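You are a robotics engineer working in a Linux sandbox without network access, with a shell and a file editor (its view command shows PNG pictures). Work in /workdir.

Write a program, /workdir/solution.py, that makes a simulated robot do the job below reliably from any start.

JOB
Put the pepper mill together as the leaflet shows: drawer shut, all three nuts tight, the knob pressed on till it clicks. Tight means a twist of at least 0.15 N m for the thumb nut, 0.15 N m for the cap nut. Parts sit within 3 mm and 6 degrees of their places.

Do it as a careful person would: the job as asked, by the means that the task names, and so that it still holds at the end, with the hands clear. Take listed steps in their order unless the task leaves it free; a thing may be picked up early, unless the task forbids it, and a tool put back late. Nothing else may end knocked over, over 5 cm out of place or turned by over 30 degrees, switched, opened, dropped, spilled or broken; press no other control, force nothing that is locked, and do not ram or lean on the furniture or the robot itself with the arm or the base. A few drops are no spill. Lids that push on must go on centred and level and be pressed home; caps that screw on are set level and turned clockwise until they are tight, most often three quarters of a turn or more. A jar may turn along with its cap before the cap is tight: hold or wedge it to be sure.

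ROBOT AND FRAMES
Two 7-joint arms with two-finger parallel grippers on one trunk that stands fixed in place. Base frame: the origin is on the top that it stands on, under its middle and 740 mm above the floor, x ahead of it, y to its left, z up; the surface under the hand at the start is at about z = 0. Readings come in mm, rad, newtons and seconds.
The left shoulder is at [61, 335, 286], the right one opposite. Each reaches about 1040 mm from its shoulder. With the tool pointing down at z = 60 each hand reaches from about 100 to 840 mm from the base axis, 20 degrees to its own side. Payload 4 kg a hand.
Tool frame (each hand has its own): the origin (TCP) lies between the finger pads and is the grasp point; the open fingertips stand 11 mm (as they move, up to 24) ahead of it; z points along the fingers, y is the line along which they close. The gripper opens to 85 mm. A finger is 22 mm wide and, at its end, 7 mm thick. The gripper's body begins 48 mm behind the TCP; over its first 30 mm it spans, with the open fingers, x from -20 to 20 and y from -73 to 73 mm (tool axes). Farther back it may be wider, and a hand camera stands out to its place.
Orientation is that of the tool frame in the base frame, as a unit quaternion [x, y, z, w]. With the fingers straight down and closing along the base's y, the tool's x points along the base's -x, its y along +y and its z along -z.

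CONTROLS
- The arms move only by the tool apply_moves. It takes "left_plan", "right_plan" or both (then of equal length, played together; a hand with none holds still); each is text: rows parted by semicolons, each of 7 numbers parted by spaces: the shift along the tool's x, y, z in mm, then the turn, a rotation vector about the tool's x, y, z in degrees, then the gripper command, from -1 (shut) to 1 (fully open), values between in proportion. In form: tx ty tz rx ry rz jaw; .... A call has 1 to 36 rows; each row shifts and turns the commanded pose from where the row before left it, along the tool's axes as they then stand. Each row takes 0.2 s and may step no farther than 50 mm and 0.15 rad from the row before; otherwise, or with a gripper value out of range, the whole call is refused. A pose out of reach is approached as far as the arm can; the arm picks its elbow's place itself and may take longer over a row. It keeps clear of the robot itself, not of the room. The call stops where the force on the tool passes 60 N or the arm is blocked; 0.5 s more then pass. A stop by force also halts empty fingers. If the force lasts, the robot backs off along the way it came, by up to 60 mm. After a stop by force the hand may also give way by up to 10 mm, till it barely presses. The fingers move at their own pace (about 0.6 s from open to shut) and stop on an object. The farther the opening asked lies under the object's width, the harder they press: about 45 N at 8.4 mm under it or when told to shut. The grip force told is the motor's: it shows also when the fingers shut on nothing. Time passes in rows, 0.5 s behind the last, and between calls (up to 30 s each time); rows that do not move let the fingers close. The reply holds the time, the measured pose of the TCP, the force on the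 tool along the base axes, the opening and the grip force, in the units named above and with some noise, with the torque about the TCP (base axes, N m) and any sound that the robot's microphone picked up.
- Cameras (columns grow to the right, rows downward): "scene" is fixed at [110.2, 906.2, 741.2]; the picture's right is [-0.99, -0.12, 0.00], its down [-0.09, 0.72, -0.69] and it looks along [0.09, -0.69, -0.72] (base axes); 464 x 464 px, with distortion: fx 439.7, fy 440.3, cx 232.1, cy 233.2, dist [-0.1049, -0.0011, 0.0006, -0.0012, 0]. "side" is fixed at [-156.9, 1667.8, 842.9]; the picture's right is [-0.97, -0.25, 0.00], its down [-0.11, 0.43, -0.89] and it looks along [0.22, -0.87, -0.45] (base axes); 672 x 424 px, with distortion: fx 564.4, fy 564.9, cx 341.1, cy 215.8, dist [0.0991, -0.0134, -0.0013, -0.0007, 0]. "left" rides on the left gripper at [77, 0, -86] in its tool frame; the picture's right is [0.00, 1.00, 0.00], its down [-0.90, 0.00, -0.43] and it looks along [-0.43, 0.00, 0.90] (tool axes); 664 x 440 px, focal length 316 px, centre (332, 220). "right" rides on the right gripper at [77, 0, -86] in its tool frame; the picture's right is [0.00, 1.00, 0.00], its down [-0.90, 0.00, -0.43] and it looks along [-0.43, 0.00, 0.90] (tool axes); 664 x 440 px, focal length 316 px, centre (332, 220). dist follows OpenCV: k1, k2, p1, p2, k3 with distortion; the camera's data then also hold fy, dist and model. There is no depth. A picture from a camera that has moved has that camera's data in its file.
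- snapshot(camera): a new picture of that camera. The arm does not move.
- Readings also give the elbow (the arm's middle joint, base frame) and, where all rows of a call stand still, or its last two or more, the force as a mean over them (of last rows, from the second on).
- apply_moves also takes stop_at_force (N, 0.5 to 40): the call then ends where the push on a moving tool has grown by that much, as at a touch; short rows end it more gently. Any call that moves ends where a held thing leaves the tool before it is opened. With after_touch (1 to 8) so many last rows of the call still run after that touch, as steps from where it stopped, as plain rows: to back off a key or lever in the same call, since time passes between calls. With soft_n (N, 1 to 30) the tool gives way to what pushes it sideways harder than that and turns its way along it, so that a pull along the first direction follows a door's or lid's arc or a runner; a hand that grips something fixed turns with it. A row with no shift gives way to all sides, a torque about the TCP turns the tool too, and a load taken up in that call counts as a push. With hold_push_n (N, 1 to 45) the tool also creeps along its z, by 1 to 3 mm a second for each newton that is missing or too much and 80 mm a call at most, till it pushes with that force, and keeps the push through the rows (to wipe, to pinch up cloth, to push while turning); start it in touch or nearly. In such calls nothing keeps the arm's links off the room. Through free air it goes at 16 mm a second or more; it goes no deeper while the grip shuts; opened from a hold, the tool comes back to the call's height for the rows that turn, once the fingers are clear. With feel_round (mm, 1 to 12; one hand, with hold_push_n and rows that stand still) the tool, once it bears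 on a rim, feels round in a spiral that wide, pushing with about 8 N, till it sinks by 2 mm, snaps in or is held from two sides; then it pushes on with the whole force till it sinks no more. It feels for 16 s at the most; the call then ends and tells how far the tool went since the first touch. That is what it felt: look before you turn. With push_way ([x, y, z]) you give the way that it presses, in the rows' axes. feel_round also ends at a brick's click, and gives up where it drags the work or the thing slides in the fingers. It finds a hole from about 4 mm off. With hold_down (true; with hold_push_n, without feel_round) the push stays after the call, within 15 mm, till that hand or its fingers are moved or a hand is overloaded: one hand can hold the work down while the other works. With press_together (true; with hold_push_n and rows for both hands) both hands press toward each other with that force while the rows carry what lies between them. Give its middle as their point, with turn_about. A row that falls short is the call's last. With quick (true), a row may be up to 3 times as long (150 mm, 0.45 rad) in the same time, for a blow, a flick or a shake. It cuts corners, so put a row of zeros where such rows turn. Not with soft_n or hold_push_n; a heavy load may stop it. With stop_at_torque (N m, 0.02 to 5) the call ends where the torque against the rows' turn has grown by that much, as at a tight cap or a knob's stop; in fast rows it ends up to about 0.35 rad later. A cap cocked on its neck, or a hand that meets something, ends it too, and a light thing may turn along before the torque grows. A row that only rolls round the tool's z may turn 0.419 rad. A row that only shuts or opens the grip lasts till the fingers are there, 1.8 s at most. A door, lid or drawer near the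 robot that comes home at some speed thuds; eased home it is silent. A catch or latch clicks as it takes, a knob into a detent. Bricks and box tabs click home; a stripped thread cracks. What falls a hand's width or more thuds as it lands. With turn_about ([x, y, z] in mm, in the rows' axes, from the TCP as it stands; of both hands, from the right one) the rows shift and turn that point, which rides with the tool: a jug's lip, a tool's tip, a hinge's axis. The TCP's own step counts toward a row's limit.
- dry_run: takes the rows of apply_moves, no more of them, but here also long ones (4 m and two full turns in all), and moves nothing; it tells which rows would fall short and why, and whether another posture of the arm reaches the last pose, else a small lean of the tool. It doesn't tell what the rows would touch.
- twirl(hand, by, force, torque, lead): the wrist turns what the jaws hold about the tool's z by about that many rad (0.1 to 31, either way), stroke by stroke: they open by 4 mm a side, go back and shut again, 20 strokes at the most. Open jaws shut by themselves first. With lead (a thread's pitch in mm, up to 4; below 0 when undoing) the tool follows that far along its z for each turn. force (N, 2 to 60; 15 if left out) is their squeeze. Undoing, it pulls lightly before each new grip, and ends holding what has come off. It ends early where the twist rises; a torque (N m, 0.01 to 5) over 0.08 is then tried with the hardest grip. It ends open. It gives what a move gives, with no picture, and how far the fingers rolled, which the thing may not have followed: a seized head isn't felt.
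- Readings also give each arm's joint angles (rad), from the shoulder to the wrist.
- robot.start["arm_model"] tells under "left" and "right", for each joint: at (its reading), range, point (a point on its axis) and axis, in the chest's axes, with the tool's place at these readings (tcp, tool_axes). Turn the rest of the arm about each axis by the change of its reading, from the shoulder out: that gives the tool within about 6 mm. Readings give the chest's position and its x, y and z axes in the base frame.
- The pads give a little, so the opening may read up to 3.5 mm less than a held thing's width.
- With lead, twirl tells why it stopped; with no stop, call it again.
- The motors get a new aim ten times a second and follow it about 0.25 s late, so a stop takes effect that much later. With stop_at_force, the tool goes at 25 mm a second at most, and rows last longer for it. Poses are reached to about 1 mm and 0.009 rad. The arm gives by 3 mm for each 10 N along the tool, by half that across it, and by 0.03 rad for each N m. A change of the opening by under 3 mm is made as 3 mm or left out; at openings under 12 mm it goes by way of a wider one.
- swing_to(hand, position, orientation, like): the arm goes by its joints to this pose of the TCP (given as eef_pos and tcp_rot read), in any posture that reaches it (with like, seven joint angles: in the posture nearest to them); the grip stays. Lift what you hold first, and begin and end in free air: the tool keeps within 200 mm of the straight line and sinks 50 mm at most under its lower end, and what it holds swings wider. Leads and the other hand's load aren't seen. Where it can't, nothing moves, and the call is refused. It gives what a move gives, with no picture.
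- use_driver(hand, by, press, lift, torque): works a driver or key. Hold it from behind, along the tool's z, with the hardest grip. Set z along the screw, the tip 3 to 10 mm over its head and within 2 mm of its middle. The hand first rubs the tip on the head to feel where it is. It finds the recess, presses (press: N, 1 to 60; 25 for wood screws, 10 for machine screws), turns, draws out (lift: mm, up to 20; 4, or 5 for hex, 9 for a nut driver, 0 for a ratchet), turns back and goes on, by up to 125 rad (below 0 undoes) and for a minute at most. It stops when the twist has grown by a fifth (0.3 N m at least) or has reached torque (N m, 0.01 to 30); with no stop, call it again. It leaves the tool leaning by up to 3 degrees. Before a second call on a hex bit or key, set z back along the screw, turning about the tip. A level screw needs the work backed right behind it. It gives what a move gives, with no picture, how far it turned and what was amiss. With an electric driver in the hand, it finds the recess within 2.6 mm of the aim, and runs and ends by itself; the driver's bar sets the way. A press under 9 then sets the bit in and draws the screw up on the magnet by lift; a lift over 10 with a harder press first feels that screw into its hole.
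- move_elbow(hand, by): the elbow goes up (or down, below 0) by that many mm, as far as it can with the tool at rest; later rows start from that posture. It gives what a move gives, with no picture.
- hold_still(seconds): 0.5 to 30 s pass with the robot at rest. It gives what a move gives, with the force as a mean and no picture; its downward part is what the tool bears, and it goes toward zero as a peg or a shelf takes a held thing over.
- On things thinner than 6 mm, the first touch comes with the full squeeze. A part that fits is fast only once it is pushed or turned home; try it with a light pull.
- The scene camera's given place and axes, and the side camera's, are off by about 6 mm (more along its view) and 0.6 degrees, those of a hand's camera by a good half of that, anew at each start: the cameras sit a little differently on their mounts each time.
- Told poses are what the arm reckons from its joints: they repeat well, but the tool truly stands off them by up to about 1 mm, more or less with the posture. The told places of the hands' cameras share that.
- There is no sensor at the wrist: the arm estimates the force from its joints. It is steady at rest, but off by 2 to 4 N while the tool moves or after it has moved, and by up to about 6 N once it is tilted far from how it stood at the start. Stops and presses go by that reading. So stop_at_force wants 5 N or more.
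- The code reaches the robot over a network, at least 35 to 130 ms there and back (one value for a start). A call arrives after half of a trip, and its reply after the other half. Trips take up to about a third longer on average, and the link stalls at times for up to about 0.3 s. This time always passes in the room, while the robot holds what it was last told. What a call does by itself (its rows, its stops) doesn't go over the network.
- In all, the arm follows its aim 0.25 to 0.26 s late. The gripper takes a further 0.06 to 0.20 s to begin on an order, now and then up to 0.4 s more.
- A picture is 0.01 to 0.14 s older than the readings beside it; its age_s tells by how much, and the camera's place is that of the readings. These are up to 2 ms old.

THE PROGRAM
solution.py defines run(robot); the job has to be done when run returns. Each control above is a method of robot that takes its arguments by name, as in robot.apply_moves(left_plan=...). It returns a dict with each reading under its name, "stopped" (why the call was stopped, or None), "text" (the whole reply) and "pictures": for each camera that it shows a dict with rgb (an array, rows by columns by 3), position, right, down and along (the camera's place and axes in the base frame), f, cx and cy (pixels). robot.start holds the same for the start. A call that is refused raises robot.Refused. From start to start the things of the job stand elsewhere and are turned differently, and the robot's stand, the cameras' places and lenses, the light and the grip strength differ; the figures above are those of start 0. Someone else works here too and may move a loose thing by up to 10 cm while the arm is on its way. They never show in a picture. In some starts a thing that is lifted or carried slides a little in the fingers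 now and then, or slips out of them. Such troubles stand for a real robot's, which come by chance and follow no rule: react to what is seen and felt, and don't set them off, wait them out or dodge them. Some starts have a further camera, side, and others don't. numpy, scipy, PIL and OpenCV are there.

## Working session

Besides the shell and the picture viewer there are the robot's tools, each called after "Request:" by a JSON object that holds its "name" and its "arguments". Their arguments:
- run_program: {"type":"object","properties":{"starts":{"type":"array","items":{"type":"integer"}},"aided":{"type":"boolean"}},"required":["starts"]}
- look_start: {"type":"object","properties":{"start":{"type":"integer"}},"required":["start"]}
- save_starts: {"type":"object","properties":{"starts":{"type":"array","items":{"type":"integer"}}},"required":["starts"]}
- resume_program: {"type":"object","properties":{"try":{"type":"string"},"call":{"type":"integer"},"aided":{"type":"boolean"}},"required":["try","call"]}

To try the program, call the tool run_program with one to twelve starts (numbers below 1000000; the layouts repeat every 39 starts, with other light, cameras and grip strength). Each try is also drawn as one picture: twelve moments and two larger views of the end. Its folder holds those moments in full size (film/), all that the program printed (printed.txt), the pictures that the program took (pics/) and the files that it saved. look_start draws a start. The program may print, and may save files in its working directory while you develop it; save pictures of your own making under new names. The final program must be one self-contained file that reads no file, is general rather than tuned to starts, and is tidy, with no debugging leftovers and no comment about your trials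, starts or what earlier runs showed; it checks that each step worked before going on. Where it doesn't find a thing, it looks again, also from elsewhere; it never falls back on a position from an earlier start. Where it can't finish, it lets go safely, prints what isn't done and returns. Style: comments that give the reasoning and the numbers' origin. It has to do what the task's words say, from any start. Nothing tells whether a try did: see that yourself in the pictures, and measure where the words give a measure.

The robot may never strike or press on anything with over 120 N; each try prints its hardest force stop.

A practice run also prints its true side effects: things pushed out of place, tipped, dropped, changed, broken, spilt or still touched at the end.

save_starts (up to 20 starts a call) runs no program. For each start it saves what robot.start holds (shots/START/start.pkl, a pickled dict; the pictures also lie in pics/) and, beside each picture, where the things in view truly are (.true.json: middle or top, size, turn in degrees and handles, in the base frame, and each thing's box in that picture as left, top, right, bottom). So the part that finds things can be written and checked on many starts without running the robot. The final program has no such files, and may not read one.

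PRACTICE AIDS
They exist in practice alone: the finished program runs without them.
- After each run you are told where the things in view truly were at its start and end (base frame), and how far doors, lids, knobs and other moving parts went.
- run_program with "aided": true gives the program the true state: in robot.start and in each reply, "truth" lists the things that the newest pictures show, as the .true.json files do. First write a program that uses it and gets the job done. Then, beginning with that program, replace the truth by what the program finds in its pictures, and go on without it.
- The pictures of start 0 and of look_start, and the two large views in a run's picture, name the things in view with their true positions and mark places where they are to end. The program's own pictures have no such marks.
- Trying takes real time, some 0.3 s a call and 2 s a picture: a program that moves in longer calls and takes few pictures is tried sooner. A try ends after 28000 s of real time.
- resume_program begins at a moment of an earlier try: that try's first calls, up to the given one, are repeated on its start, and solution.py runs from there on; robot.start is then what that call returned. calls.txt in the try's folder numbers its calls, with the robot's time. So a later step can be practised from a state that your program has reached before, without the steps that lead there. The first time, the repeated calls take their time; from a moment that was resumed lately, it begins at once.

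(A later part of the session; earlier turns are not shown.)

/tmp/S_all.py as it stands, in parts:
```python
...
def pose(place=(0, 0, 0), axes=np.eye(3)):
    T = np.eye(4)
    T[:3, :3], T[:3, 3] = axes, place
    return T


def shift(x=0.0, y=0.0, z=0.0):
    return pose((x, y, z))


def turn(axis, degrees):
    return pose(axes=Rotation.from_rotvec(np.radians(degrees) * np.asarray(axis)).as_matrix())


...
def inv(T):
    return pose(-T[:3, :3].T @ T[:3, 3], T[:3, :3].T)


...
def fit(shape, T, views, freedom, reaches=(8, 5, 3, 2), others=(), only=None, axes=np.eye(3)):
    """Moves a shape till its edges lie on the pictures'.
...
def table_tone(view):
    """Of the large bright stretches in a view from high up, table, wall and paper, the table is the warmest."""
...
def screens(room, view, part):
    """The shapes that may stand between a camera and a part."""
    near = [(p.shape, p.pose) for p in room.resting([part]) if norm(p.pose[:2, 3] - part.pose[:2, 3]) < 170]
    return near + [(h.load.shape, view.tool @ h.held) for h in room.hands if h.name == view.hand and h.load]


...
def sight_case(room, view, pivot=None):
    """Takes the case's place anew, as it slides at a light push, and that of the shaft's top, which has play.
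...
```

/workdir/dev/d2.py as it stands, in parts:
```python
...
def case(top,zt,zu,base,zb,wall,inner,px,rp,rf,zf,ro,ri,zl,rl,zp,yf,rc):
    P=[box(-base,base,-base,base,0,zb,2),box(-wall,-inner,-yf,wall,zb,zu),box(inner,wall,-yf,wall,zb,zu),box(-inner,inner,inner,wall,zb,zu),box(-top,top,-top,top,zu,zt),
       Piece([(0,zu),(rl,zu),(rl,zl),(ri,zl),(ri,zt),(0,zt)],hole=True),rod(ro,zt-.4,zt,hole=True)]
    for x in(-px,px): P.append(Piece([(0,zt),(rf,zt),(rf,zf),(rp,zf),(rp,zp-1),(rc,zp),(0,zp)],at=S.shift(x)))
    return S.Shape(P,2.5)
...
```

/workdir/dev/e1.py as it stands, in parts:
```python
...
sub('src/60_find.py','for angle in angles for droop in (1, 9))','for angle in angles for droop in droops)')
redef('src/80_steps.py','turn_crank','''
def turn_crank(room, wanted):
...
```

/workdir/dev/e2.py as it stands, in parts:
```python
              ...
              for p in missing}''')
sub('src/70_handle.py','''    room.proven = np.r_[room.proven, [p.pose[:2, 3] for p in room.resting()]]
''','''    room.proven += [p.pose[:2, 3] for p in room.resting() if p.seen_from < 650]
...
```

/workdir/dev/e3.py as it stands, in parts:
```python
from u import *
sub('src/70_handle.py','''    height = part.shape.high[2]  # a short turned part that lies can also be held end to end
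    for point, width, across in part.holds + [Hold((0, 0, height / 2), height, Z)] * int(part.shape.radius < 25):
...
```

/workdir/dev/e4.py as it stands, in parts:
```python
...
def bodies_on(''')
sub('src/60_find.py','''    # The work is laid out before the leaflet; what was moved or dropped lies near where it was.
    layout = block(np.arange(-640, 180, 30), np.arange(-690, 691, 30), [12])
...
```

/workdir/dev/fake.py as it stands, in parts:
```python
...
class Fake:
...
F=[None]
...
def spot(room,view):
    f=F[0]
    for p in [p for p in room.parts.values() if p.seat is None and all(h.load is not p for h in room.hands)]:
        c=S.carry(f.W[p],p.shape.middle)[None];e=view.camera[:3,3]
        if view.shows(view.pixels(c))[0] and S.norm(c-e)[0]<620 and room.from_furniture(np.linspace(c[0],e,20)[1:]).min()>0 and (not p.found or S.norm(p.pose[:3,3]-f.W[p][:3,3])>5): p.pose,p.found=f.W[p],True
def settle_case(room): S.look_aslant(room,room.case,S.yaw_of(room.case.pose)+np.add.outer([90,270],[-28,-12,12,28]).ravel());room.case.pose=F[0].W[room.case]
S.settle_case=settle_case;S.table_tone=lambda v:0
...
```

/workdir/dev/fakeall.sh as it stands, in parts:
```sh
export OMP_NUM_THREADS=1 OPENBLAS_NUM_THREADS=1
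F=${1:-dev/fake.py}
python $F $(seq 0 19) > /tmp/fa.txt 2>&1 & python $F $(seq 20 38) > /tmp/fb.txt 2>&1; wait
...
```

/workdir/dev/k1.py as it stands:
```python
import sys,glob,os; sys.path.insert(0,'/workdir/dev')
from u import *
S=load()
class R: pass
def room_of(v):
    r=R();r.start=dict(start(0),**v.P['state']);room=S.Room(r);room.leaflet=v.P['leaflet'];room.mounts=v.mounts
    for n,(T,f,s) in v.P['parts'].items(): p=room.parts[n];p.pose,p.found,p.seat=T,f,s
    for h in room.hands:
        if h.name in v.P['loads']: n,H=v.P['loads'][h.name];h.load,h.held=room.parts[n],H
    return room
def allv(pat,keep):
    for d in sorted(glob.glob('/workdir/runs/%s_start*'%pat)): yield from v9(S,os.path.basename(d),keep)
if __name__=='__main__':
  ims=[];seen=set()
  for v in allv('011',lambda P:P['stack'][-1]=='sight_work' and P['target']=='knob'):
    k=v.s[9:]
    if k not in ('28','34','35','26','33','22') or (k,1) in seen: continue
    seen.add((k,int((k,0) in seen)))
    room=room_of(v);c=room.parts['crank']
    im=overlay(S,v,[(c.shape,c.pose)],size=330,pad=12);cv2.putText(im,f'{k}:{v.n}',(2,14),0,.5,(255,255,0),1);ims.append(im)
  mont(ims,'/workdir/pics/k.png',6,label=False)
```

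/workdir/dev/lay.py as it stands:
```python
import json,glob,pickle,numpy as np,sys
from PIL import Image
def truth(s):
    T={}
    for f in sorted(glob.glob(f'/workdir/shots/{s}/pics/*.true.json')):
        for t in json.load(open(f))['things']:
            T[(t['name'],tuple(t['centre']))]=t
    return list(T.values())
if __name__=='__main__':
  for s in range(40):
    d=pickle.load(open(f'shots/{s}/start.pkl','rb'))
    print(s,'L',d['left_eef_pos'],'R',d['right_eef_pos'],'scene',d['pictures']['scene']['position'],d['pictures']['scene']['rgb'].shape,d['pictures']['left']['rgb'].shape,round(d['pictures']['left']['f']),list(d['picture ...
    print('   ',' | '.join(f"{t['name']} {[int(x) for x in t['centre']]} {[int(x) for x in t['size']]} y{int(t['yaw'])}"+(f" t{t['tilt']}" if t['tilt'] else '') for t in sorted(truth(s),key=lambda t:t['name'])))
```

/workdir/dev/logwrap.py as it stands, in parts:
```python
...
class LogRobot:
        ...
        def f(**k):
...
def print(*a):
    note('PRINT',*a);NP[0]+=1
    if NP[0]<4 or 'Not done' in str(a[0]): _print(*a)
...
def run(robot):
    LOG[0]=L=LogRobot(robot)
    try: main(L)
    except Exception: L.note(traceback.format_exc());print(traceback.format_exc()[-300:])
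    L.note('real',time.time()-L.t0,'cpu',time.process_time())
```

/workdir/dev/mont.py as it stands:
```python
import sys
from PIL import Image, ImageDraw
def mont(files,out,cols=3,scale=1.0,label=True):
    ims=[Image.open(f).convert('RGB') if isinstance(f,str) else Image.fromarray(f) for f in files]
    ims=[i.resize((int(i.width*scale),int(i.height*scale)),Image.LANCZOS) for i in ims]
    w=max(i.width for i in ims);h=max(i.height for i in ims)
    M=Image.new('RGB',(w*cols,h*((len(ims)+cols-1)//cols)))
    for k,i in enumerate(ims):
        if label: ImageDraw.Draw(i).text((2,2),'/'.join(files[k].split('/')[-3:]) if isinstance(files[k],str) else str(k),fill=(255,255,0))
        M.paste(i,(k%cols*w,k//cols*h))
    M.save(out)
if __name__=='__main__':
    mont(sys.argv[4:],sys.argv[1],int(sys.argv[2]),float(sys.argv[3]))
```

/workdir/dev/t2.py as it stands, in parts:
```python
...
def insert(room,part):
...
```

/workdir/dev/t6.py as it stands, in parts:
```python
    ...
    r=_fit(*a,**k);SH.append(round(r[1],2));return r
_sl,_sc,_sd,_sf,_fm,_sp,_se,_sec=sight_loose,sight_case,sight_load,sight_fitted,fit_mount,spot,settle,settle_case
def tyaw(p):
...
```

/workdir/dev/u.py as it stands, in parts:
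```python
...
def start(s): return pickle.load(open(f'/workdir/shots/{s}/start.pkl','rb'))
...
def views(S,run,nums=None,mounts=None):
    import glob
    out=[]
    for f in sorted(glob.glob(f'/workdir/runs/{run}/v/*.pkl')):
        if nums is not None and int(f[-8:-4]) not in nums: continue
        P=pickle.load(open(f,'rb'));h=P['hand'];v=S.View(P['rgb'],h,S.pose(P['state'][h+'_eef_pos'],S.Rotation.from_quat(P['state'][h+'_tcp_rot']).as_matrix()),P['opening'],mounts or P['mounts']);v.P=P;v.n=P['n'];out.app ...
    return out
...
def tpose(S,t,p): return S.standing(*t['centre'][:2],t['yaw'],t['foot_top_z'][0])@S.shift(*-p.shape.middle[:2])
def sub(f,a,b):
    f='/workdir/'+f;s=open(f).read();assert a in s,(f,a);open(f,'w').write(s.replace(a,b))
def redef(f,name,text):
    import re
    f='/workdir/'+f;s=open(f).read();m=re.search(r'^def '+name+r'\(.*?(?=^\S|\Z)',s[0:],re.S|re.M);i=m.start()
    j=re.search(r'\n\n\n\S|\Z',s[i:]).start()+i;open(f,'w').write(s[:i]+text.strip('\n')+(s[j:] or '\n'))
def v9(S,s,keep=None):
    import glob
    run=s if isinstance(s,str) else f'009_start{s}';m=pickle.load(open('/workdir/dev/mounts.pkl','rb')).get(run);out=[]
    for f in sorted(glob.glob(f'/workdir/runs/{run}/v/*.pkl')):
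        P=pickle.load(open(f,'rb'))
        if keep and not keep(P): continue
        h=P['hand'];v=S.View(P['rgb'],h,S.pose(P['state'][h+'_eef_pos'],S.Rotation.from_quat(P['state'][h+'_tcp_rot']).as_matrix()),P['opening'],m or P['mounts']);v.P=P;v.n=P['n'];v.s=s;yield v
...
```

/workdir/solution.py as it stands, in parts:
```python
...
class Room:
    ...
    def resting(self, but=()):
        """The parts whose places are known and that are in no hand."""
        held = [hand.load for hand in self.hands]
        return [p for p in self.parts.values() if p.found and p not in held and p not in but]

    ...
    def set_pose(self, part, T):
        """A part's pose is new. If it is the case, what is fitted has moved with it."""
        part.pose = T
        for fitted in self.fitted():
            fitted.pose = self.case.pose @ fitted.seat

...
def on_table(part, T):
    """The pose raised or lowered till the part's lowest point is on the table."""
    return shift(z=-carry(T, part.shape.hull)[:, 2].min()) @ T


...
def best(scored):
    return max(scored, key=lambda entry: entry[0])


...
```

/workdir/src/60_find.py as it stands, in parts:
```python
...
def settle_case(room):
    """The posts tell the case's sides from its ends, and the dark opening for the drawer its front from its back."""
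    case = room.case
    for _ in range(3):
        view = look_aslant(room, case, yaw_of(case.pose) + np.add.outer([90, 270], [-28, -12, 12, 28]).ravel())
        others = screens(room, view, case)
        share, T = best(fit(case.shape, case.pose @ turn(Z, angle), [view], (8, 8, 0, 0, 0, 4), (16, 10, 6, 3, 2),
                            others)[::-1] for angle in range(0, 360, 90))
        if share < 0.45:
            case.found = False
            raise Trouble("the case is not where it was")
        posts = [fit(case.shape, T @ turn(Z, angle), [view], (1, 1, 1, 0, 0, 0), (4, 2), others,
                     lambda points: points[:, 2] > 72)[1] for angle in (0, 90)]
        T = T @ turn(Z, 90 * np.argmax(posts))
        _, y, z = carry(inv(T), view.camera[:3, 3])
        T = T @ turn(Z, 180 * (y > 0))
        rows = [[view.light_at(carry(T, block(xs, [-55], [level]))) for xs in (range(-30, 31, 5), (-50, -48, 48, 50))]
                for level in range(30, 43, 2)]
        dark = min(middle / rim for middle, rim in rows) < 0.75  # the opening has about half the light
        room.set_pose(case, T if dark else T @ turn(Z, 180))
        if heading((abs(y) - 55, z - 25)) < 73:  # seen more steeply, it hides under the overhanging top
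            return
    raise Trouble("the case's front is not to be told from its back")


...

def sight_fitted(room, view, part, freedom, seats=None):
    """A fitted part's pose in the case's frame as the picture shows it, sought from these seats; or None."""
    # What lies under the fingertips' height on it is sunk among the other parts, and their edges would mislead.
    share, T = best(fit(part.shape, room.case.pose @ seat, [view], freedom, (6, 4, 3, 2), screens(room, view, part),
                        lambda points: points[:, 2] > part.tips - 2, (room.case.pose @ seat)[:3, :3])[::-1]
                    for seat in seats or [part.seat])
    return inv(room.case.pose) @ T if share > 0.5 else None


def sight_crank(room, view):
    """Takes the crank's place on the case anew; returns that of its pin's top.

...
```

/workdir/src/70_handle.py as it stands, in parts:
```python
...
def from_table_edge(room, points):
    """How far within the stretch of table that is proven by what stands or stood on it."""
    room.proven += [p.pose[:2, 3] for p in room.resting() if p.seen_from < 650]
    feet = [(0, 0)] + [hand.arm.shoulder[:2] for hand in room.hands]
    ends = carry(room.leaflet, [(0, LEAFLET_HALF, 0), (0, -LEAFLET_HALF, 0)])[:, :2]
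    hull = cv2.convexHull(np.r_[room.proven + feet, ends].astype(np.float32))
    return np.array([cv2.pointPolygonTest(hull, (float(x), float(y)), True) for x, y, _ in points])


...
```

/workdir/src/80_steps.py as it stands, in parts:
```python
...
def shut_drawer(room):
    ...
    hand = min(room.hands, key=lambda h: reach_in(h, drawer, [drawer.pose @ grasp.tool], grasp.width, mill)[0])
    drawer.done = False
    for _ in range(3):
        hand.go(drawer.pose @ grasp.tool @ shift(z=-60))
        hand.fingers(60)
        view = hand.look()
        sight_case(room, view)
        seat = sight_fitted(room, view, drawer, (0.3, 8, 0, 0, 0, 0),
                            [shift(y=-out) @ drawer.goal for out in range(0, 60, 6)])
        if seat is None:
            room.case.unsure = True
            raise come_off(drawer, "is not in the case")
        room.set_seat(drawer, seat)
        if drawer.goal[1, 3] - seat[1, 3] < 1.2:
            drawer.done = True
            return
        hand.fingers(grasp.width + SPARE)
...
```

View /workdir/pics/k.png

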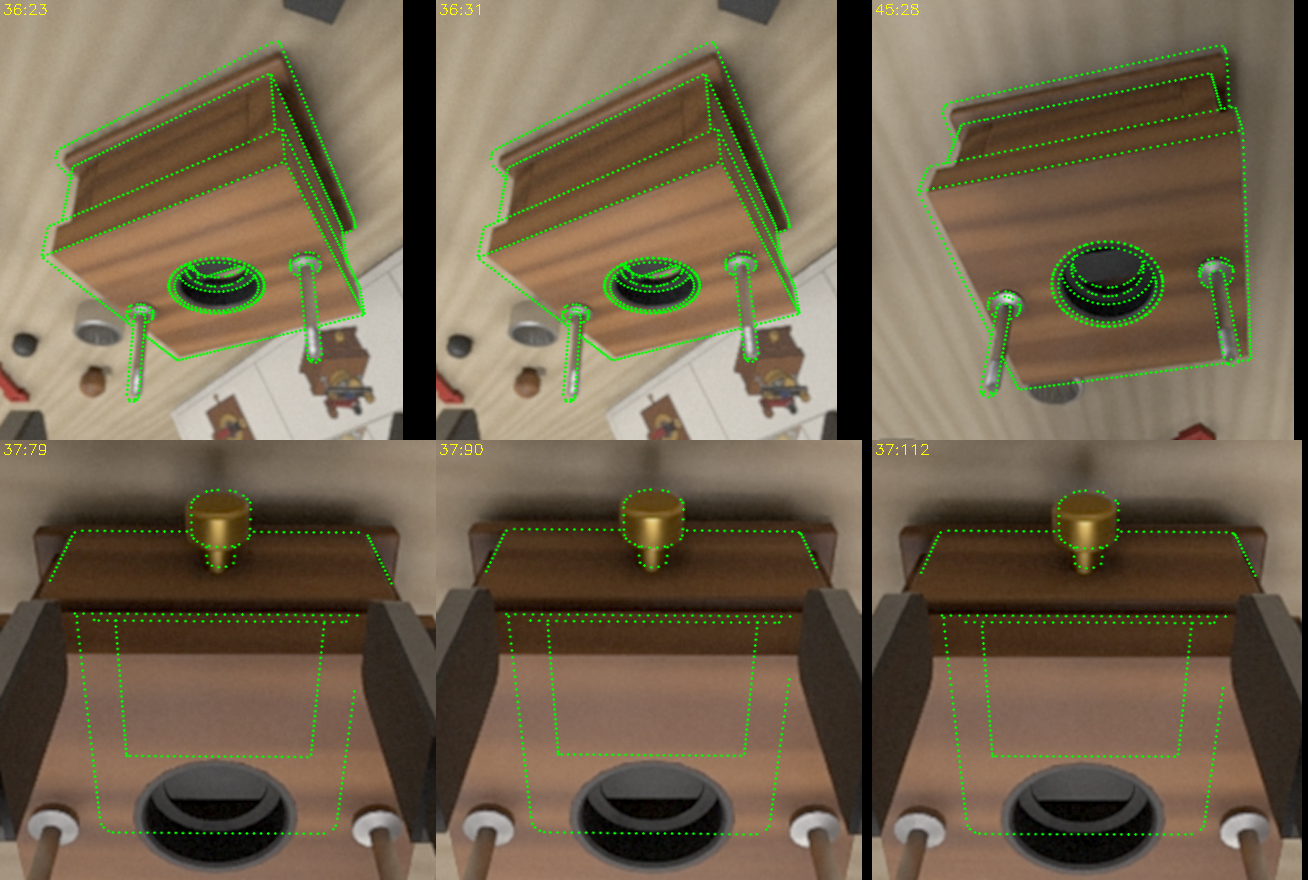

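```bash
cd /workdir/dev && cat > k6.py <<'EOF'
from k1 import *
rows=[]
for v in allv('01[012]',lambda P:P['stack'][-1]=='shut_drawer'):
    room=room_of(v);p=room.parts['drawer']
    try: S.sight_case(room,v)
    except S.Trouble: continue
    tr={t['name']:t for t in v.P['truth']};out=[]
    d=-(S.inv(tpose(S,tr['mill case'],room.case))@tpose(S,tr['mill drawer'],p))[1,3]-20.8
    for only in (lambda q:q[:,2]>12,lambda q:q[:,1]<-50):
        R=[S.fit(p.shape,room.case.pose@S.shift(y=-o)@p.goal,[v],(.3,8,0,0,0,0),(6,4,3,2),S.screens(room,v,p),only,room.case.pose[:3,:3])[::-1] for o in (0,3,6,12)]
        R=[(s,-(S.inv(room.case.pose)@T)[1,3]-20.8) for s,T in R];s,o=max(R);s2=max([a for a,b in R if abs(b-o)>1.5]+[0]);out+=[o,s,s2]
    rows.append([d]+out);
rows=np.array(rows);np.set_printoptions(precision=2,suppress=True,linewidth=150)
print(len(rows));print(np.percentile(rows,[0,10,50,90,100],axis=0));print(np.sort(rows[:,2]-rows[:,3])[:10],np.sort(rows[:,5]-rows[:,6])[:10])
for v in allv('012',lambda P:'settle_case' in P['stack']):
    room=room_of(v);c=room.case
    if v.n>45: continue
    print(v.s[9:],[round(max(S.fit(c.shape,c.pose@S.turn(S.Z,a),[v],f,(16,10,6,3,2),S.screens(room,v,c))[1] for a in range(0,360,90)),2) for f in ((8,8,0,0,0,4),(8,8,4,0,0,4))],end='; ')
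EOF
python3 k6.py
```

```text
Traceback (most recent call last):
  File "/workdir/dev/k6.py", line 5, in <module>
    try: S.sight_case(room,v)
         ~~~~~~~~~~~~^^^^^^^^
  File "/tmp/S_all.py", line 1383, in sight_case
    spot(room, view)
    ~~~~^^^^^^^^^^^^
  File "/tmp/S_all.py", line 1158, in spot
    scan, eye, shown = Scan(room, view), view.camera[:3, 3], []
                       ~~~~^^^^^^^^^^^^
  File "/tmp/S_all.py", line 1064, in __init__
    self.colours = colours(view, room.tables[view.hand])
                                 ~~~~~~~~~~~^^^^^^^^^^^
KeyError: 'right'
```

```bash
cd /workdir/dev && python3 - <<'EOF'
from u import *
sub('dev/k1.py','''    return room
def allv''','''    run=getattr(v,'s',None)
    if isinstance(run,str):
        if run not in TT:
            TT[run]={}
            for w in v9(S,run,lambda P:'first_look' in P['stack']):
                TT[run].setdefault(w.hand,S.table_tone(w))
                if len(TT[run])==2: break
        room.tables=TT[run]
    return room
TT={}
def allv''')
sub('dev/u.py',"v.P=P;v.n=P['n'];out.append(v)","v.P=P;v.n=P['n'];v.s=run;out.append(v)")
EOF
python3 k6.py
```

```text
59
[[-139.33   -0.05    0.21    0.19   -0.26    0.3     0.25]
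 [ -28.02    0.23    0.6     0.49    0.1     0.55    0.34]
 [   0.57    0.76    0.8     0.6     0.48    0.89    0.47]
 [   4.74    5.58    0.88    0.7     4.23    0.96    0.59]
 [  19.72   13.66    0.95    0.8    13.59    0.99    0.7 ]]
[0.   0.01 0.02 0.03 0.05 0.05 0.05 0.06 0.07 0.07] [0.02 0.03 0.07 0.12 0.12 0.14 0.14 0.17 0.23 0.26]
32 [0.57, 0.9]; 34 [0.7, 0.92]; 35 [0.8, 0.85]; 36 [0.4, 0.7]; 36 [0.44, 0.72]; 36 [0.38, 0.73]; 37 [0.78, 0.87]; 39 [0.83, 0.81]; 40 [0.59, 0.84]; 43 [0.86, 0.89]; 45 [0.42, 0.85]; 45 [0.47, 0.81]; 47 [0.91, 0.9]; 56 [0.89, 0.89]; 60 [0.94, 0.94]; 
```

```bash
cd /workdir/dev && sed -i '/^for v in allv(.012.,/,$d' k6.py && sed -i 's/    rows.append(\[d\]+out);/    rows.append([d]+out)\n    if abs(out[3]-d)>1.2 or out[4]<.75 or out[3]>1: print(v.s[1:3],v.s[9:],v.n,np.round([d]+out,2))/' k6.py && python3 k6.py | head -30
```

```text
10 15 93 [3.8  3.71 0.83 0.5  3.91 0.96 0.53]
10 2 91 [-139.33    1.53    0.61    0.5     1.12    0.43    0.28]
10 2 101 [-139.33    9.55    0.5     0.32    0.89    0.34    0.32]
10 2 111 [-139.33    1.37    0.6     0.53   -0.03    0.45    0.38]
10 2 121 [-139.33   10.11    0.6     0.42   -0.26    0.47    0.35]
10 2 131 [-139.33    1.25    0.64    0.49    1.15    0.37    0.25]
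10 2 218 [-139.33    1.51    0.51    0.48    2.66    0.3     0.27]
10 2 335 [14.12 13.47  0.87  0.52 13.52  0.93  0.65]
10 2 345 [4.27 3.97 0.89 0.47 3.78 0.96 0.49]
10 3 105 [19.72  1.61  0.21  0.19 12.26  0.57  0.29]
10 3 115 [13.68 13.66  0.8   0.51 13.59  0.79  0.45]
10 7 115 [4.37 3.96 0.85 0.62 3.9  0.96 0.61]
10 9 127 [4.22 3.7  0.95 0.66 3.51 0.82 0.46]
11 17 124 [2.39 1.41 0.84 0.61 2.12 0.71 0.31]
11 22 98 [1.29 1.48 0.9  0.59 1.72 0.93 0.56]
11 24 97 [6.21 5.52 0.71 0.58 5.52 0.86 0.45]
11 26 164 [2.45 1.45 0.89 0.6  1.41 0.79 0.43]
11 28 83 [6.49 5.82 0.88 0.73 5.66 0.89 0.6 ]
11 32 140 [7.18 6.75 0.88 0.64 6.66 0.71 0.54]
12 37 112 [1.17 1.6  0.6  0.48 0.21 0.71 0.41]
59
[[-139.33   -0.05    0.21    0.19   -0.26    0.3     0.25]
 [ -28.02    0.23    0.6     0.49    0.1     0.55    0.34]
 [   0.57    0.76    0.8     0.6     0.48    0.89    0.47]
 [   4.74    5.58    0.88    0.7     4.23    0.96    0.59]
 [  19.72   13.66    0.95    0.8    13.59    0.99    0.7 ]]
[0.   0.01 0.02 0.03 0.05 0.05 0.05 0.06 0.07 0.07] [0.02 0.03 0.07 0.12 0.12 0.14 0.14 0.17 0.23 0.26]
```

```bash
cd /workdir/dev && cat > e5.py <<'EOF'
from u import *
redef('src/60_find.py','sight_fitted','''
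def sight_fitted(room, view, part, freedom, seats=None):
    """A fitted part's pose in the case's frame as the picture shows it, sought from these seats; or None."""
    def stands_out(points):  # the rest of it is sunk among the other parts, whose edges would mislead
        return points[:, 1] < -50 if part.name == "drawer" else points[:, 2] > part.tips - 2

    starts = [room.case.pose @ seat for seat in seats or [part.seat]]
    share, T = best(fit(part.shape, start, [view], freedom, (6, 4, 3, 2), screens(room, view, part), stands_out,
                        start[:3, :3])[::-1] for start in starts)
    return inv(room.case.pose) @ T if share > 0.5 else None
''')
sub('src/80_steps.py','for out in range(0, 60, 6)]','for out in range(0, 60, 3)]')
sub('src/60_find.py','''        share, T = best(fit(case.shape, case.pose @ turn(Z, angle), [view], (8, 8, 0, 0, 0, 4)''','''        # The camera isn't calibrated yet, so the case may seem to stand some 4 mm high or low.
        share, T = best(fit(case.shape, case.pose @ turn(Z, angle), [view], (8, 8, 4, 0, 0, 4)''')
sub('src/60_find.py','room.set_pose(case, T if dark else T @ turn(Z, 180))','room.set_pose(case, on_table(case, T if dark else T @ turn(Z, 180)))')
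EOF
python3 e5.py; cd ..; cat > dev/fakelog.py <<'EOF'
# the logging build against the toy world
import sys,os;sys.path.insert(0,'/workdir/dev')
import fake;from fake import *
os.makedirs('/tmp/fl',exist_ok=True);os.chdir('/tmp/fl')
exec(''.join(open('/workdir/dev/'+f).read() for f in ['logwrap.py']+sys.argv[2:]),S.__dict__)
k=int(sys.argv[1]);R=S.Room;S.Room=S._Room;F[0]=f=Fake(k);S.Room=R
def mk(r): f.room.robot=r;return f.room
S._Room=mk;S.run(f);print(f.st['time_s'],[p.name for p in f.W if not p.done])
EOF
python3 dev/fakelog.py 0 t6.py; cat src/*.py dev/logwrap.py dev/t6.py > solution.py; rm -rf /tmp/fl; df -h /workdir | tail -1
```

```text
^^^^^^^^
  File "<string>", line 53, in attempt
  File "/tmp/S_all.py", line 2145, in attempt
    return step(room, *arguments)
  File "/tmp/S_all.py", line 1210, in first_look
    spot(room, view)
    ~~~~^^^^^^^^^^^^
  File "<string>", line 70, in spot
TypeError: 'NoneType' object is not iterable

22.21249529043453 ['case', 'drawer', 'ring burr', 'shaft', 'hopper', 'bridge', 'thumb nut 1', 'thumb nut 2', 'spacer', 'crank', 'cap nut', 'knob']
/dev/vda        252G  7.2G   74G   9% /
```

```bash
cd /workdir && python3 - <<'EOF'
import sys;sys.path.insert(0,'dev')
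from u import *
sub('dev/fake.py','p.pose,p.found=f.W[p],True\n','p.pose,p.found,p.seen_from=f.W[p],True,400\n    return []\n')
sub('src/70_handle.py',' for p in room.resting() if p.seen_from < 650]',' for p in room.resting()]')
EOF
python3 dev/fakelog.py 0 t6.py; cat src/*.py dev/logwrap.py dev/t6.py > solution.py; rm -rf /tmp/fl
```

```text
1315.4233591979098 ['case']
```

Request:
{"name": "run_program", "arguments": {"starts": [36,37,39,40,43,45,47,56,60,32,34,35], "aided": true}}

```text
start 36: the program ran to its end; ended at 1343 s after 527 calls; force stops 0; side effects: none; picture: runs/013_start36/film.png
truly, at the start (base frame, mm): mill case middle [472.0, 203.0, 61.0], turned 12.0 degrees; mill drawer middle [288.0, 272.0, 20.0], turned 164.0 degrees; ring burr middle [344.0, 99.0, 11.0], turned 140.0 degrees; burr shaft middle [44.0, 81.0, 46.0], turned 59.0 degrees; hopper middle [24.0, -134.0, 15.0], turned 126.0 degrees; bridge bar middle [565.0, 338.0, 5.0], turned -124.0 degrees; spacer sleeve middle [486.0, 447.0, 9.0], turned 108.0 degrees; crank middle [190.0, 9.0, 12.0], turned 76.0 degrees; thumb nut middle [551.0, 453.0, 7.0], turned 168.0 degrees; thumb nut middle [489.0, 358.0, 7.0], turned -133.0 degrees; cap nut middle [261.0, 79.0, 10.0], turned 49.0 degrees; wooden knob middle [289.0, 5.0, 15.0], turned 162.0 degrees; leaflet middle [542.0, -40.0, 133.0], turned -136.0 degrees
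truly, at the end (base frame, mm): mill case middle [457.0, 177.0, 61.0], turned -108.0 degrees; mill drawer middle [437.0, 184.0, 30.0], turned -108.0 degrees; ring burr middle [457.0, 177.0, 69.0], turned 18.0 degrees; burr shaft middle [457.0, 177.0, 102.0], turned 63.0 degrees; hopper middle [457.0, 177.0, 85.0], turned 109.0 degrees; bridge bar middle [457.0, 177.0, 105.0], turned -108.0 degrees; spacer sleeve middle [456.0, 176.0, 119.0], turned 130.0 degrees; crank middle [446.0, 143.0, 139.0], turned -107.0 degrees; thumb nut middle [471.0, 221.0, 117.0], turned 108.0 degrees; thumb nut middle [443.0, 134.0, 117.0], turned -127.0 degrees; cap nut middle [456.0, 175.0, 148.0], turned 118.0 degrees; wooden knob middle [436.0, 110.0, 151.0], turned 113.0 degrees

start 37: the program ran to its end; ended at 1667 s after 593 calls; force stops 0; side effects: none; picture: runs/013_start37/film.png
truly, at the start (base frame, mm): mill case middle [238.0, -73.0, 61.0], turned 93.0 degrees; mill drawer middle [136.0, 97.0, 20.0], turned 88.0 degrees; ring burr middle [253.0, -371.0, 11.0], turned 51.0 degrees; burr shaft middle [383.0, -234.0, 46.0], turned -127.0 degrees; hopper middle [396.0, -92.0, 15.0], turned 80.0 degrees; bridge bar middle [364.0, 83.0, 5.0], turned -103.0 degrees; spacer sleeve middle [236.0, 182.0, 9.0], turned 69.0 degrees; crank middle [224.0, -273.0, 12.0], turned 136.0 degrees; thumb nut middle [527.0, 196.0, 7.0], turned 51.0 degrees; thumb nut middle [317.0, 173.0, 7.0], turned 1.0 degrees; cap nut middle [440.0, -342.0, 10.0], turned 16.0 degrees; wooden knob middle [203.0, -174.0, 15.0], turned -73.0 degrees; leaflet middle [566.0, -79.0, 133.0], turned -87.0 degrees
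truly, at the end (base frame, mm): mill case middle [238.0, -73.0, 61.0], turned 92.0 degrees; mill drawer middle [259.0, -72.0, 30.0], turned 92.0 degrees; ring burr middle [237.0, -73.0, 69.0], turned 23.0 degrees; burr shaft middle [237.0, -73.0, 102.0], turned 82.0 degrees; hopper middle [238.0, -74.0, 85.0], turned 51.0 degrees; bridge bar middle [237.0, -73.0, 105.0], turned -89.0 degrees; crank middle [237.0, -38.0, 139.0], turned 91.0 degrees; thumb nut middle [236.0, -27.0, 117.0], turned -63.0 degrees; thumb nut middle [239.0, -119.0, 117.0], turned 165.0 degrees; cap nut middle [237.0, -71.0, 148.0], turned -89.0 degrees; wooden knob middle [236.0, -3.0, 151.0], turned -72.0 degrees

start 39: the program ran to its end; ended at 1831 s after 639 calls; force stops 0; side effects: none; picture: runs/013_start39/film.png
truly, at the start (base frame, mm): mill case middle [334.0, 337.0, 61.0], turned 29.0 degrees; mill drawer middle [101.0, 544.0, 20.0], turned -172.0 degrees; ring burr middle [164.0, -27.0, 11.0], turned -10.0 degrees; burr shaft middle [228.0, 17.0, 46.0], turned -129.0 degrees; hopper middle [219.0, -244.0, 15.0], turned -151.0 degrees; bridge bar middle [396.0, 92.0, 5.0], turned 119.0 degrees; spacer sleeve middle [263.0, 559.0, 9.0], turned 147.0 degrees; crank middle [243.0, 101.0, 12.0], turned 91.0 degrees; thumb nut middle [342.0, 476.0, 7.0], turned -129.0 degrees; thumb nut middle [157.0, 344.0, 7.0], turned -161.0 degrees; cap nut middle [384.0, -95.0, 10.0], turned 74.0 degrees; wooden knob middle [265.0, -163.0, 15.0], turned -7.0 degrees; leaflet middle [565.0, 198.0, 133.0], turned -94.0 degrees
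truly, at the end (base frame, mm): mill case middle [359.0, 180.0, 61.0], turned -3.0 degrees; mill drawer middle [358.0, 158.0, 30.0], turned -3.0 degrees; ring burr middle [360.0, 179.0, 69.0], turned 124.0 degrees; burr shaft middle [360.0, 179.0, 102.0], turned -13.0 degrees; hopper middle [360.0, 179.0, 85.0], turned -80.0 degrees; bridge bar middle [359.0, 180.0, 105.0], turned -4.0 degrees; spacer sleeve middle [361.0, 180.0, 119.0], turned 78.0 degrees; crank middle [394.0, 178.0, 139.0], turned -3.0 degrees; thumb nut middle [405.0, 178.0, 117.0], turned -93.0 degrees; thumb nut middle [313.0, 182.0, 117.0], turned 61.0 degrees; cap nut middle [361.0, 180.0, 148.0], turned -3.0 degrees; wooden knob middle [429.0, 176.0, 151.0], turned 50.0 degrees

start 40: the program ran to its end; ended at 713 s after 388 calls; force stops 0; side effects: none; picture: runs/013_start40/film.png
truly, at the start (base frame, mm): mill case middle [93.0, -130.0, 61.0], turned 81.0 degrees; mill drawer middle [276.0, 316.0, 20.0], turned -79.0 degrees; ring burr middle [248.0, 35.0, 11.0], turned 69.0 degrees; burr shaft middle [282.0, 144.0, 46.0], turned -112.0 degrees; hopper middle [231.0, -198.0, 15.0], turned 173.0 degrees; bridge bar middle [438.0, 344.0, 5.0], turned -7.0 degrees; spacer sleeve middle [309.0, 215.0, 9.0], turned 76.0 degrees; crank middle [138.0, 17.0, 12.0], turned -123.0 degrees; thumb nut middle [416.0, 432.0, 7.0], turned 78.0 degrees; thumb nut middle [137.0, 128.0, 7.0], turned -12.0 degrees; cap nut middle [366.0, -107.0, 10.0], turned 163.0 degrees; wooden knob middle [228.0, -68.0, 15.0], turned -73.0 degrees; leaflet middle [547.0, 21.0, 133.0], turned -91.0 degrees
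truly, at the end (base frame, mm): mill case middle [331.0, -1.0, 61.0], turned -130.0 degrees; mill drawer middle [314.0, 12.0, 30.0], turned -130.0 degrees; ring burr middle [331.0, -1.0, 69.0], turned 154.0 degrees; burr shaft middle [331.0, -1.0, 102.0], turned -122.0 degrees; hopper middle [331.0, -2.0, 85.0], turned 118.0 degrees; bridge bar middle [438.0, 344.0, 5.0], turned -7.0 degrees; spacer sleeve middle [309.0, 215.0, 9.0], turned 76.0 degrees; crank middle [138.0, 17.0, 12.0], turned -123.0 degrees; thumb nut middle [416.0, 432.0, 7.0], turned 78.0 degrees; thumb nut middle [137.0, 128.0, 7.0], turned -12.0 degrees; cap nut middle [400.0, -150.0, 10.0], turned 172.0 degrees; wooden knob middle [228.0, -68.0, 15.0], turned -73.0 degrees
make_room: the ring burr has slipped out of the left hand
stack: the ring burr has slipped out of the right hand
stack: the hopper does not sit as it should
Stopping, as not found: hopper. Not done: hopper, bridge, thumb nut 1, thumb nut 2, spacer, crank, cap nut, knob

start 43: the program ran to its end; ended at 2035 s after 716 calls; force stops 0; side effects: none; picture: runs/013_start43/film.png
truly, at the start (base frame, mm): mill case middle [352.0, -205.0, 61.0], turned 17.0 degrees; mill drawer middle [193.0, -78.0, 20.0], turned 143.0 degrees; ring burr middle [282.0, -320.0, 11.0], turned 158.0 degrees; burr shaft middle [185.0, -234.0, 46.0], turned 33.0 degrees; hopper middle [619.0, -268.0, 15.0], turned 76.0 degrees; bridge bar middle [-104.0, -51.0, 5.0], turned 109.0 degrees; spacer sleeve middle [210.0, 172.0, 9.0], turned 79.0 degrees; crank middle [408.0, -374.0, 12.0], turned -55.0 degrees; thumb nut middle [59.0, -79.0, 7.0], turned 80.0 degrees; thumb nut middle [70.0, 176.0, 7.0], turned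 78.0 degrees; cap nut middle [298.0, -399.0, 10.0], turned -122.0 degrees; wooden knob middle [354.0, -446.0, 15.0], turned 66.0 degrees; leaflet middle [483.0, 5.0, 133.0], turned -47.0 degrees
truly, at the end (base frame, mm): mill case middle [348.0, -202.0, 61.0], turned 13.0 degrees; mill drawer middle [353.0, -223.0, 30.0], turned 13.0 degrees; ring burr middle [347.0, -202.0, 69.0], turned 96.0 degrees; burr shaft middle [348.0, -202.0, 102.0], turned 93.0 degrees; hopper middle [348.0, -202.0, 85.0], turned 103.0 degrees; bridge bar middle [348.0, -203.0, 105.0], turned -167.0 degrees; spacer sleeve middle [349.0, -202.0, 119.0], turned -10.0 degrees; crank middle [382.0, -194.0, 139.0], turned 12.0 degrees; thumb nut middle [393.0, -192.0, 117.0], turned -88.0 degrees; thumb nut middle [303.0, -212.0, 117.0], turned -143.0 degrees; cap nut middle [350.0, -202.0, 148.0], turned -168.0 degrees; wooden knob middle [416.0, -187.0, 151.0], turned 79.0 degrees
stack: no clear way for the left hand

start 45: the program ran to its end; ended at 1452 s after 568 calls; force stops 0; side effects: none; picture: runs/013_start45/film.png
truly, at the start (base frame, mm): mill case middle [210.0, -33.0, 61.0], turned 2.0 degrees; mill drawer middle [342.0, 265.0, 20.0], turned -64.0 degrees; ring burr middle [151.0, -156.0, 11.0], turned -116.0 degrees; burr shaft middle [468.0, -282.0, 46.0], turned 65.0 degrees; hopper middle [378.0, -119.0, 15.0], turned 163.0 degrees; bridge bar middle [351.0, 19.0, 5.0], turned -63.0 degrees; spacer sleeve middle [354.0, 430.0, 9.0], turned 123.0 degrees; crank middle [213.0, -273.0, 12.0], turned -148.0 degrees; thumb nut middle [188.0, 240.0, 7.0], turned 68.0 degrees; thumb nut middle [479.0, 246.0, 7.0], turned 158.0 degrees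; cap nut middle [348.0, -232.0, 10.0], turned 71.0 degrees; wooden knob middle [417.0, 88.0, 15.0], turned 93.0 degrees; leaflet middle [624.0, 47.0, 133.0], turned -92.0 degrees
truly, at the end (base frame, mm): mill case middle [210.0, -31.0, 61.0], turned 0.0 degrees; mill drawer middle [210.0, -52.0, 30.0], turned 0.0 degrees; ring burr middle [210.0, -30.0, 69.0], turned -174.0 degrees; burr shaft middle [210.0, -30.0, 102.0], turned 79.0 degrees; hopper middle [211.0, -30.0, 85.0], turned 164.0 degrees; bridge bar middle [210.0, -31.0, 105.0], turned 0.0 degrees; spacer sleeve middle [211.0, -31.0, 119.0], turned 106.0 degrees; crank middle [245.0, -31.0, 139.0], turned -2.0 degrees; thumb nut middle [256.0, -31.0, 117.0], turned 11.0 degrees; thumb nut middle [164.0, -31.0, 117.0], turned 31.0 degrees; cap nut middle [212.0, -30.0, 148.0], turned 43.0 degrees; wooden knob middle [280.0, -32.0, 151.0], turned 123.0 degrees

start 47: the program ran to its end; ended at 1451 s after 573 calls; force stops 0; side effects: none; picture: runs/013_start47/film.png
truly, at the start (base frame, mm): mill case middle [324.0, 172.0, 61.0], turned -41.0 degrees; mill drawer middle [446.0, 332.0, 20.0], turned -62.0 degrees; ring burr middle [203.0, 2.0, 11.0], turned 139.0 degrees; burr shaft middle [206.0, -117.0, 46.0], turned 46.0 degrees; hopper middle [-63.0, 118.0, 15.0], turned -173.0 degrees; bridge bar middle [540.0, 230.0, 5.0], turned 15.0 degrees; spacer sleeve middle [498.0, 441.0, 9.0], turned -20.0 degrees; crank middle [368.0, 0.0, 12.0], turned 24.0 degrees; thumb nut middle [404.0, 79.0, 7.0], turned -71.0 degrees; thumb nut middle [703.0, 199.0, 7.0], turned 98.0 degrees; cap nut middle [73.0, 52.0, 10.0], turned -69.0 degrees; wooden knob middle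 [142.0, -174.0, 15.0], turned -148.0 degrees; leaflet middle [574.0, -23.0, 133.0], turned -136.0 degrees
truly, at the end (base frame, mm): mill case middle [324.0, 171.0, 61.0], turned -41.0 degrees; mill drawer middle [310.0, 155.0, 30.0], turned -41.0 degrees; ring burr middle [324.0, 172.0, 69.0], turned -112.0 degrees; burr shaft middle [325.0, 171.0, 102.0], turned 40.0 degrees; hopper middle [324.0, 172.0, 85.0], turned -79.0 degrees; bridge bar middle [325.0, 172.0, 105.0], turned -41.0 degrees; spacer sleeve middle [325.0, 170.0, 119.0], turned -117.0 degrees; crank middle [351.0, 148.0, 139.0], turned -41.0 degrees; thumb nut middle [290.0, 201.0, 117.0], turned 178.0 degrees; thumb nut middle [359.0, 141.0, 117.0], turned 64.0 degrees; cap nut middle [326.0, 170.0, 148.0], turned 49.0 degrees; wooden knob middle [378.0, 125.0, 151.0], turned -115.0 degrees

start 56: the program ran to its end; ended at 1361 s after 514 calls; force stops 0; side effects: none; picture: runs/013_start56/film.png
truly, at the start (base frame, mm): mill case middle [277.0, -79.0, 61.0], turned -8.0 degrees; mill drawer middle [131.0, 108.0, 20.0], turned 101.0 degrees; ring burr middle [122.0, -34.0, 11.0], turned 81.0 degrees; burr shaft middle [20.0, -215.0, 46.0], turned 131.0 degrees; hopper middle [239.0, -232.0, 15.0], turned 119.0 degrees; bridge bar middle [180.0, 300.0, 5.0], turned -97.0 degrees; spacer sleeve middle [297.0, 58.0, 9.0], turned -83.0 degrees; crank middle [350.0, -289.0, 12.0], turned 65.0 degrees; thumb nut middle [259.0, 241.0, 7.0], turned -127.0 degrees; thumb nut middle [257.0, 151.0, 7.0], turned -162.0 degrees; cap nut middle [267.0, -398.0, 10.0], turned -39.0 degrees; wooden knob middle [149.0, -349.0, 15.0], turned -61.0 degrees; leaflet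 middle [510.0, -171.0, 133.0], turned -91.0 degrees
truly, at the end (base frame, mm): mill case middle [294.0, 25.0, 61.0], turned -12.0 degrees; mill drawer middle [289.0, 4.0, 30.0], turned -12.0 degrees; ring burr middle [294.0, 25.0, 69.0], turned 68.0 degrees; burr shaft middle [293.0, 25.0, 102.0], turned 59.0 degrees; hopper middle [295.0, 24.0, 85.0], turned -165.0 degrees; bridge bar middle [294.0, 24.0, 105.0], turned 168.0 degrees; spacer sleeve middle [304.0, 96.0, 9.0], turned -89.0 degrees; crank middle [350.0, -289.0, 12.0], turned 65.0 degrees; thumb nut middle [339.0, 15.0, 117.0], turned -107.0 degrees; thumb nut middle [249.0, 34.0, 117.0], turned 146.0 degrees; cap nut middle [267.0, -398.0, 10.0], turned -39.0 degrees; wooden knob middle [149.0, -349.0, 15.0], turned -61.0 degrees; leaflet middle [510.0, -171.0, 133.0], turned -91.0 degrees
make_room: the hopper or a neighbour of it has been moved
slide_drawer: the case is not where it was
slide_drawer: the drawer is not in the case
Stopping, as 10 tries at stack have failed. Not done: spacer, crank, cap nut, knob

start 60: the program ran to its end; ended at 1500 s after 559 calls; force stops 0; side effects: none; picture: runs/013_start60/film.png
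truly, at the start (base frame, mm): mill case middle [324.0, -129.0, 61.0], turned -87.0 degrees; mill drawer middle [196.0, 37.0, 20.0], turned 117.0 degrees; ring burr middle [380.0, -534.0, 11.0], turned 16.0 degrees; burr shaft middle [400.0, -257.0, 46.0], turned -48.0 degrees; hopper middle [179.0, -434.0, 15.0], turned 129.0 degrees; bridge bar middle [409.0, 88.0, 5.0], turned -99.0 degrees; spacer sleeve middle [339.0, 62.0, 9.0], turned 168.0 degrees; crank middle [349.0, -395.0, 12.0], turned 55.0 degrees; thumb nut middle [156.0, 232.0, 7.0], turned -177.0 degrees; thumb nut middle [293.0, 281.0, 7.0], turned -161.0 degrees; cap nut middle [321.0, -300.0, 10.0], turned -42.0 degrees; wooden knob middle [280.0, -397.0, 15.0], turned 40.0 degrees; leaflet middle [569.0, -144.0, 133.0], turned -90.0 degrees
truly, at the end (base frame, mm): mill case middle [323.0, -129.0, 61.0], turned -87.0 degrees; mill drawer middle [302.0, -130.0, 30.0], turned -87.0 degrees; ring burr middle [323.0, -130.0, 69.0], turned 124.0 degrees; burr shaft middle [323.0, -130.0, 102.0], turned -6.0 degrees; hopper middle [323.0, -130.0, 85.0], turned 161.0 degrees; bridge bar middle [323.0, -129.0, 105.0], turned -88.0 degrees; spacer sleeve middle [323.0, -130.0, 119.0], turned 96.0 degrees; crank middle [324.0, -164.0, 139.0], turned -87.0 degrees; thumb nut middle [325.0, -175.0, 117.0], turned 108.0 degrees; thumb nut middle [321.0, -83.0, 117.0], turned 118.0 degrees; cap nut middle [323.0, -131.0, 148.0], turned -133.0 degrees; wooden knob middle [326.0, -199.0, 152.0], turned 43.0 degrees
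stack: the hopper has slipped out of the left hand
stack: the hopper or a neighbour of it has been moved

start 32: the program ran to its end; ended at 1629 s after 616 calls; force stops 0; side effects: none; picture: runs/013_start32/film.png
truly, at the start (base frame, mm): mill case middle [379.0, -143.0, 61.0], turned 3.0 degrees; mill drawer middle [212.0, -14.0, 20.0], turned -120.0 degrees; ring burr middle [180.0, -385.0, 11.0], turned -143.0 degrees; burr shaft middle [427.0, -322.0, 46.0], turned 79.0 degrees; hopper middle [299.0, -279.0, 15.0], turned -179.0 degrees; bridge bar middle [313.0, 172.0, 5.0], turned -96.0 degrees; spacer sleeve middle [452.0, -28.0, 9.0], turned 142.0 degrees; crank middle [353.0, -457.0, 12.0], turned 137.0 degrees; thumb nut middle [453.0, 157.0, 7.0], turned 58.0 degrees; thumb nut middle [149.0, 193.0, 7.0], turned -178.0 degrees; cap nut middle [171.0, -289.0, 10.0], turned -73.0 degrees; wooden knob middle [463.0, -264.0, 15.0], turned -114.0 degrees; leaflet middle [614.0, -174.0, 133.0], turned -92.0 degrees
truly, at the end (base frame, mm): mill case middle [379.0, -137.0, 61.0], turned -1.0 degrees; mill drawer middle [379.0, -159.0, 30.0], turned -1.0 degrees; ring burr middle [380.0, -138.0, 69.0], turned -103.0 degrees; burr shaft middle [380.0, -138.0, 102.0], turned 80.0 degrees; hopper middle [380.0, -138.0, 85.0], turned -82.0 degrees; bridge bar middle [379.0, -138.0, 105.0], turned 179.0 degrees; spacer sleeve middle [381.0, -137.0, 119.0], turned 55.0 degrees; crank middle [415.0, -138.0, 139.0], turned -1.0 degrees; thumb nut middle [425.0, -138.0, 117.0], turned 80.0 degrees; thumb nut middle [333.0, -137.0, 117.0], turned 6.0 degrees; cap nut middle [381.0, -138.0, 148.0], turned -174.0 degrees; wooden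 knob middle [449.0, -139.0, 151.0], turned -70.0 degrees
make_room: the hopper has slipped out of the left hand
make_room: the hopper or a neighbour of it has been moved
stack: the ring burr has slipped out of the left hand

start 34: the program ran to its end; ended at 1940 s after 779 calls; force stops 0; side effects: none; picture: runs/013_start34/film.png
truly, at the start (base frame, mm): mill case middle [285.0, -187.0, 61.0], turned -129.0 degrees; mill drawer middle [190.0, 11.0, 20.0], turned -141.0 degrees; ring burr middle [149.0, -480.0, 11.0], turned -141.0 degrees; burr shaft middle [276.0, -346.0, 46.0], turned 63.0 degrees; hopper middle [93.0, -153.0, 15.0], turned -37.0 degrees; bridge bar middle [334.0, -25.0, 5.0], turned 38.0 degrees; spacer sleeve middle [187.0, 130.0, 9.0], turned -156.0 degrees; crank middle [390.0, -329.0, 12.0], turned -25.0 degrees; thumb nut middle [256.0, 182.0, 7.0], turned 166.0 degrees; thumb nut middle [495.0, 277.0, 7.0], turned 70.0 degrees; cap nut middle [467.0, -348.0, 10.0], turned 56.0 degrees; wooden knob middle [213.0, -429.0, 15.0], turned -177.0 degrees; leaflet middle [553.0, -74.0, 133.0], turned -92.0 degrees
truly, at the end (base frame, mm): mill case middle [332.0, -121.0, 61.0], turned -131.0 degrees; mill drawer middle [315.0, -108.0, 30.0], turned -130.0 degrees; ring burr middle [332.0, -121.0, 69.0], turned -4.0 degrees; burr shaft middle [331.0, -122.0, 102.0], turned 42.0 degrees; hopper middle [332.0, -121.0, 85.0], turned 12.0 degrees; bridge bar middle [332.0, -122.0, 105.0], turned 50.0 degrees; spacer sleeve middle [330.0, -122.0, 119.0], turned 168.0 degrees; crank middle [309.0, -149.0, 139.0], turned -129.0 degrees; thumb nut middle [302.0, -156.0, 117.0], turned -179.0 degrees; thumb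 nut middle [362.0, -86.0, 117.0], turned -38.0 degrees; cap nut middle [329.0, -123.0, 148.0], turned 51.0 degrees; wooden knob middle [287.0, -177.0, 150.0], turned 144.0 degrees
stack: the ring burr or a neighbour of it has been moved
stack: the ring burr or a neighbour of it has been moved
thumb_nuts: the thumb nut 2 is not where it was

start 35: the program ran to its end; ended at 1562 s after 572 calls; force stops 0; side effects: none; picture: runs/013_start35/film.png
truly, at the start (base frame, mm): mill case middle [198.0, -122.0, 61.0], turned -27.0 degrees; mill drawer middle [419.0, 398.0, 20.0], turned 176.0 degrees; ring burr middle [197.0, 76.0, 11.0], turned -175.0 degrees; burr shaft middle [408.0, -86.0, 46.0], turned 46.0 degrees; hopper middle [453.0, -333.0, 15.0], turned 54.0 degrees; bridge bar middle [222.0, 176.0, 5.0], turned 114.0 degrees; spacer sleeve middle [360.0, 193.0, 9.0], turned 10.0 degrees; crank middle [359.0, -19.0, 12.0], turned 26.0 degrees; thumb nut middle [415.0, 159.0, 7.0], turned -126.0 degrees; thumb nut middle [325.0, 48.0, 7.0], turned -86.0 degrees; cap nut middle [160.0, -292.0, 10.0], turned 130.0 degrees; wooden knob middle [368.0, -327.0, 15.0], turned 57.0 degrees; leaflet middle [616.0, 39.0, 133.0], turned -86.0 degrees
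truly, at the end (base frame, mm): mill case middle [360.0, -178.0, 61.0], turned -30.0 degrees; mill drawer middle [349.0, -197.0, 30.0], turned -30.0 degrees; ring burr middle [360.0, -178.0, 69.0], turned -149.0 degrees; burr shaft middle [359.0, -179.0, 102.0], turned -38.0 degrees; hopper middle [360.0, -179.0, 85.0], turned 23.0 degrees; bridge bar middle [359.0, -179.0, 105.0], turned -30.0 degrees; spacer sleeve middle [360.0, -179.0, 119.0], turned -110.0 degrees; crank middle [390.0, -196.0, 139.0], turned -29.0 degrees; thumb nut middle [399.0, -202.0, 117.0], turned -120.0 degrees; thumb nut middle [320.0, -155.0, 117.0], turned -155.0 degrees; cap nut middle [360.0, -180.0, 148.0], turned 0.0 degrees; wooden knob middle [420.0, -213.0, 152.0], turned 56.0 degrees
```

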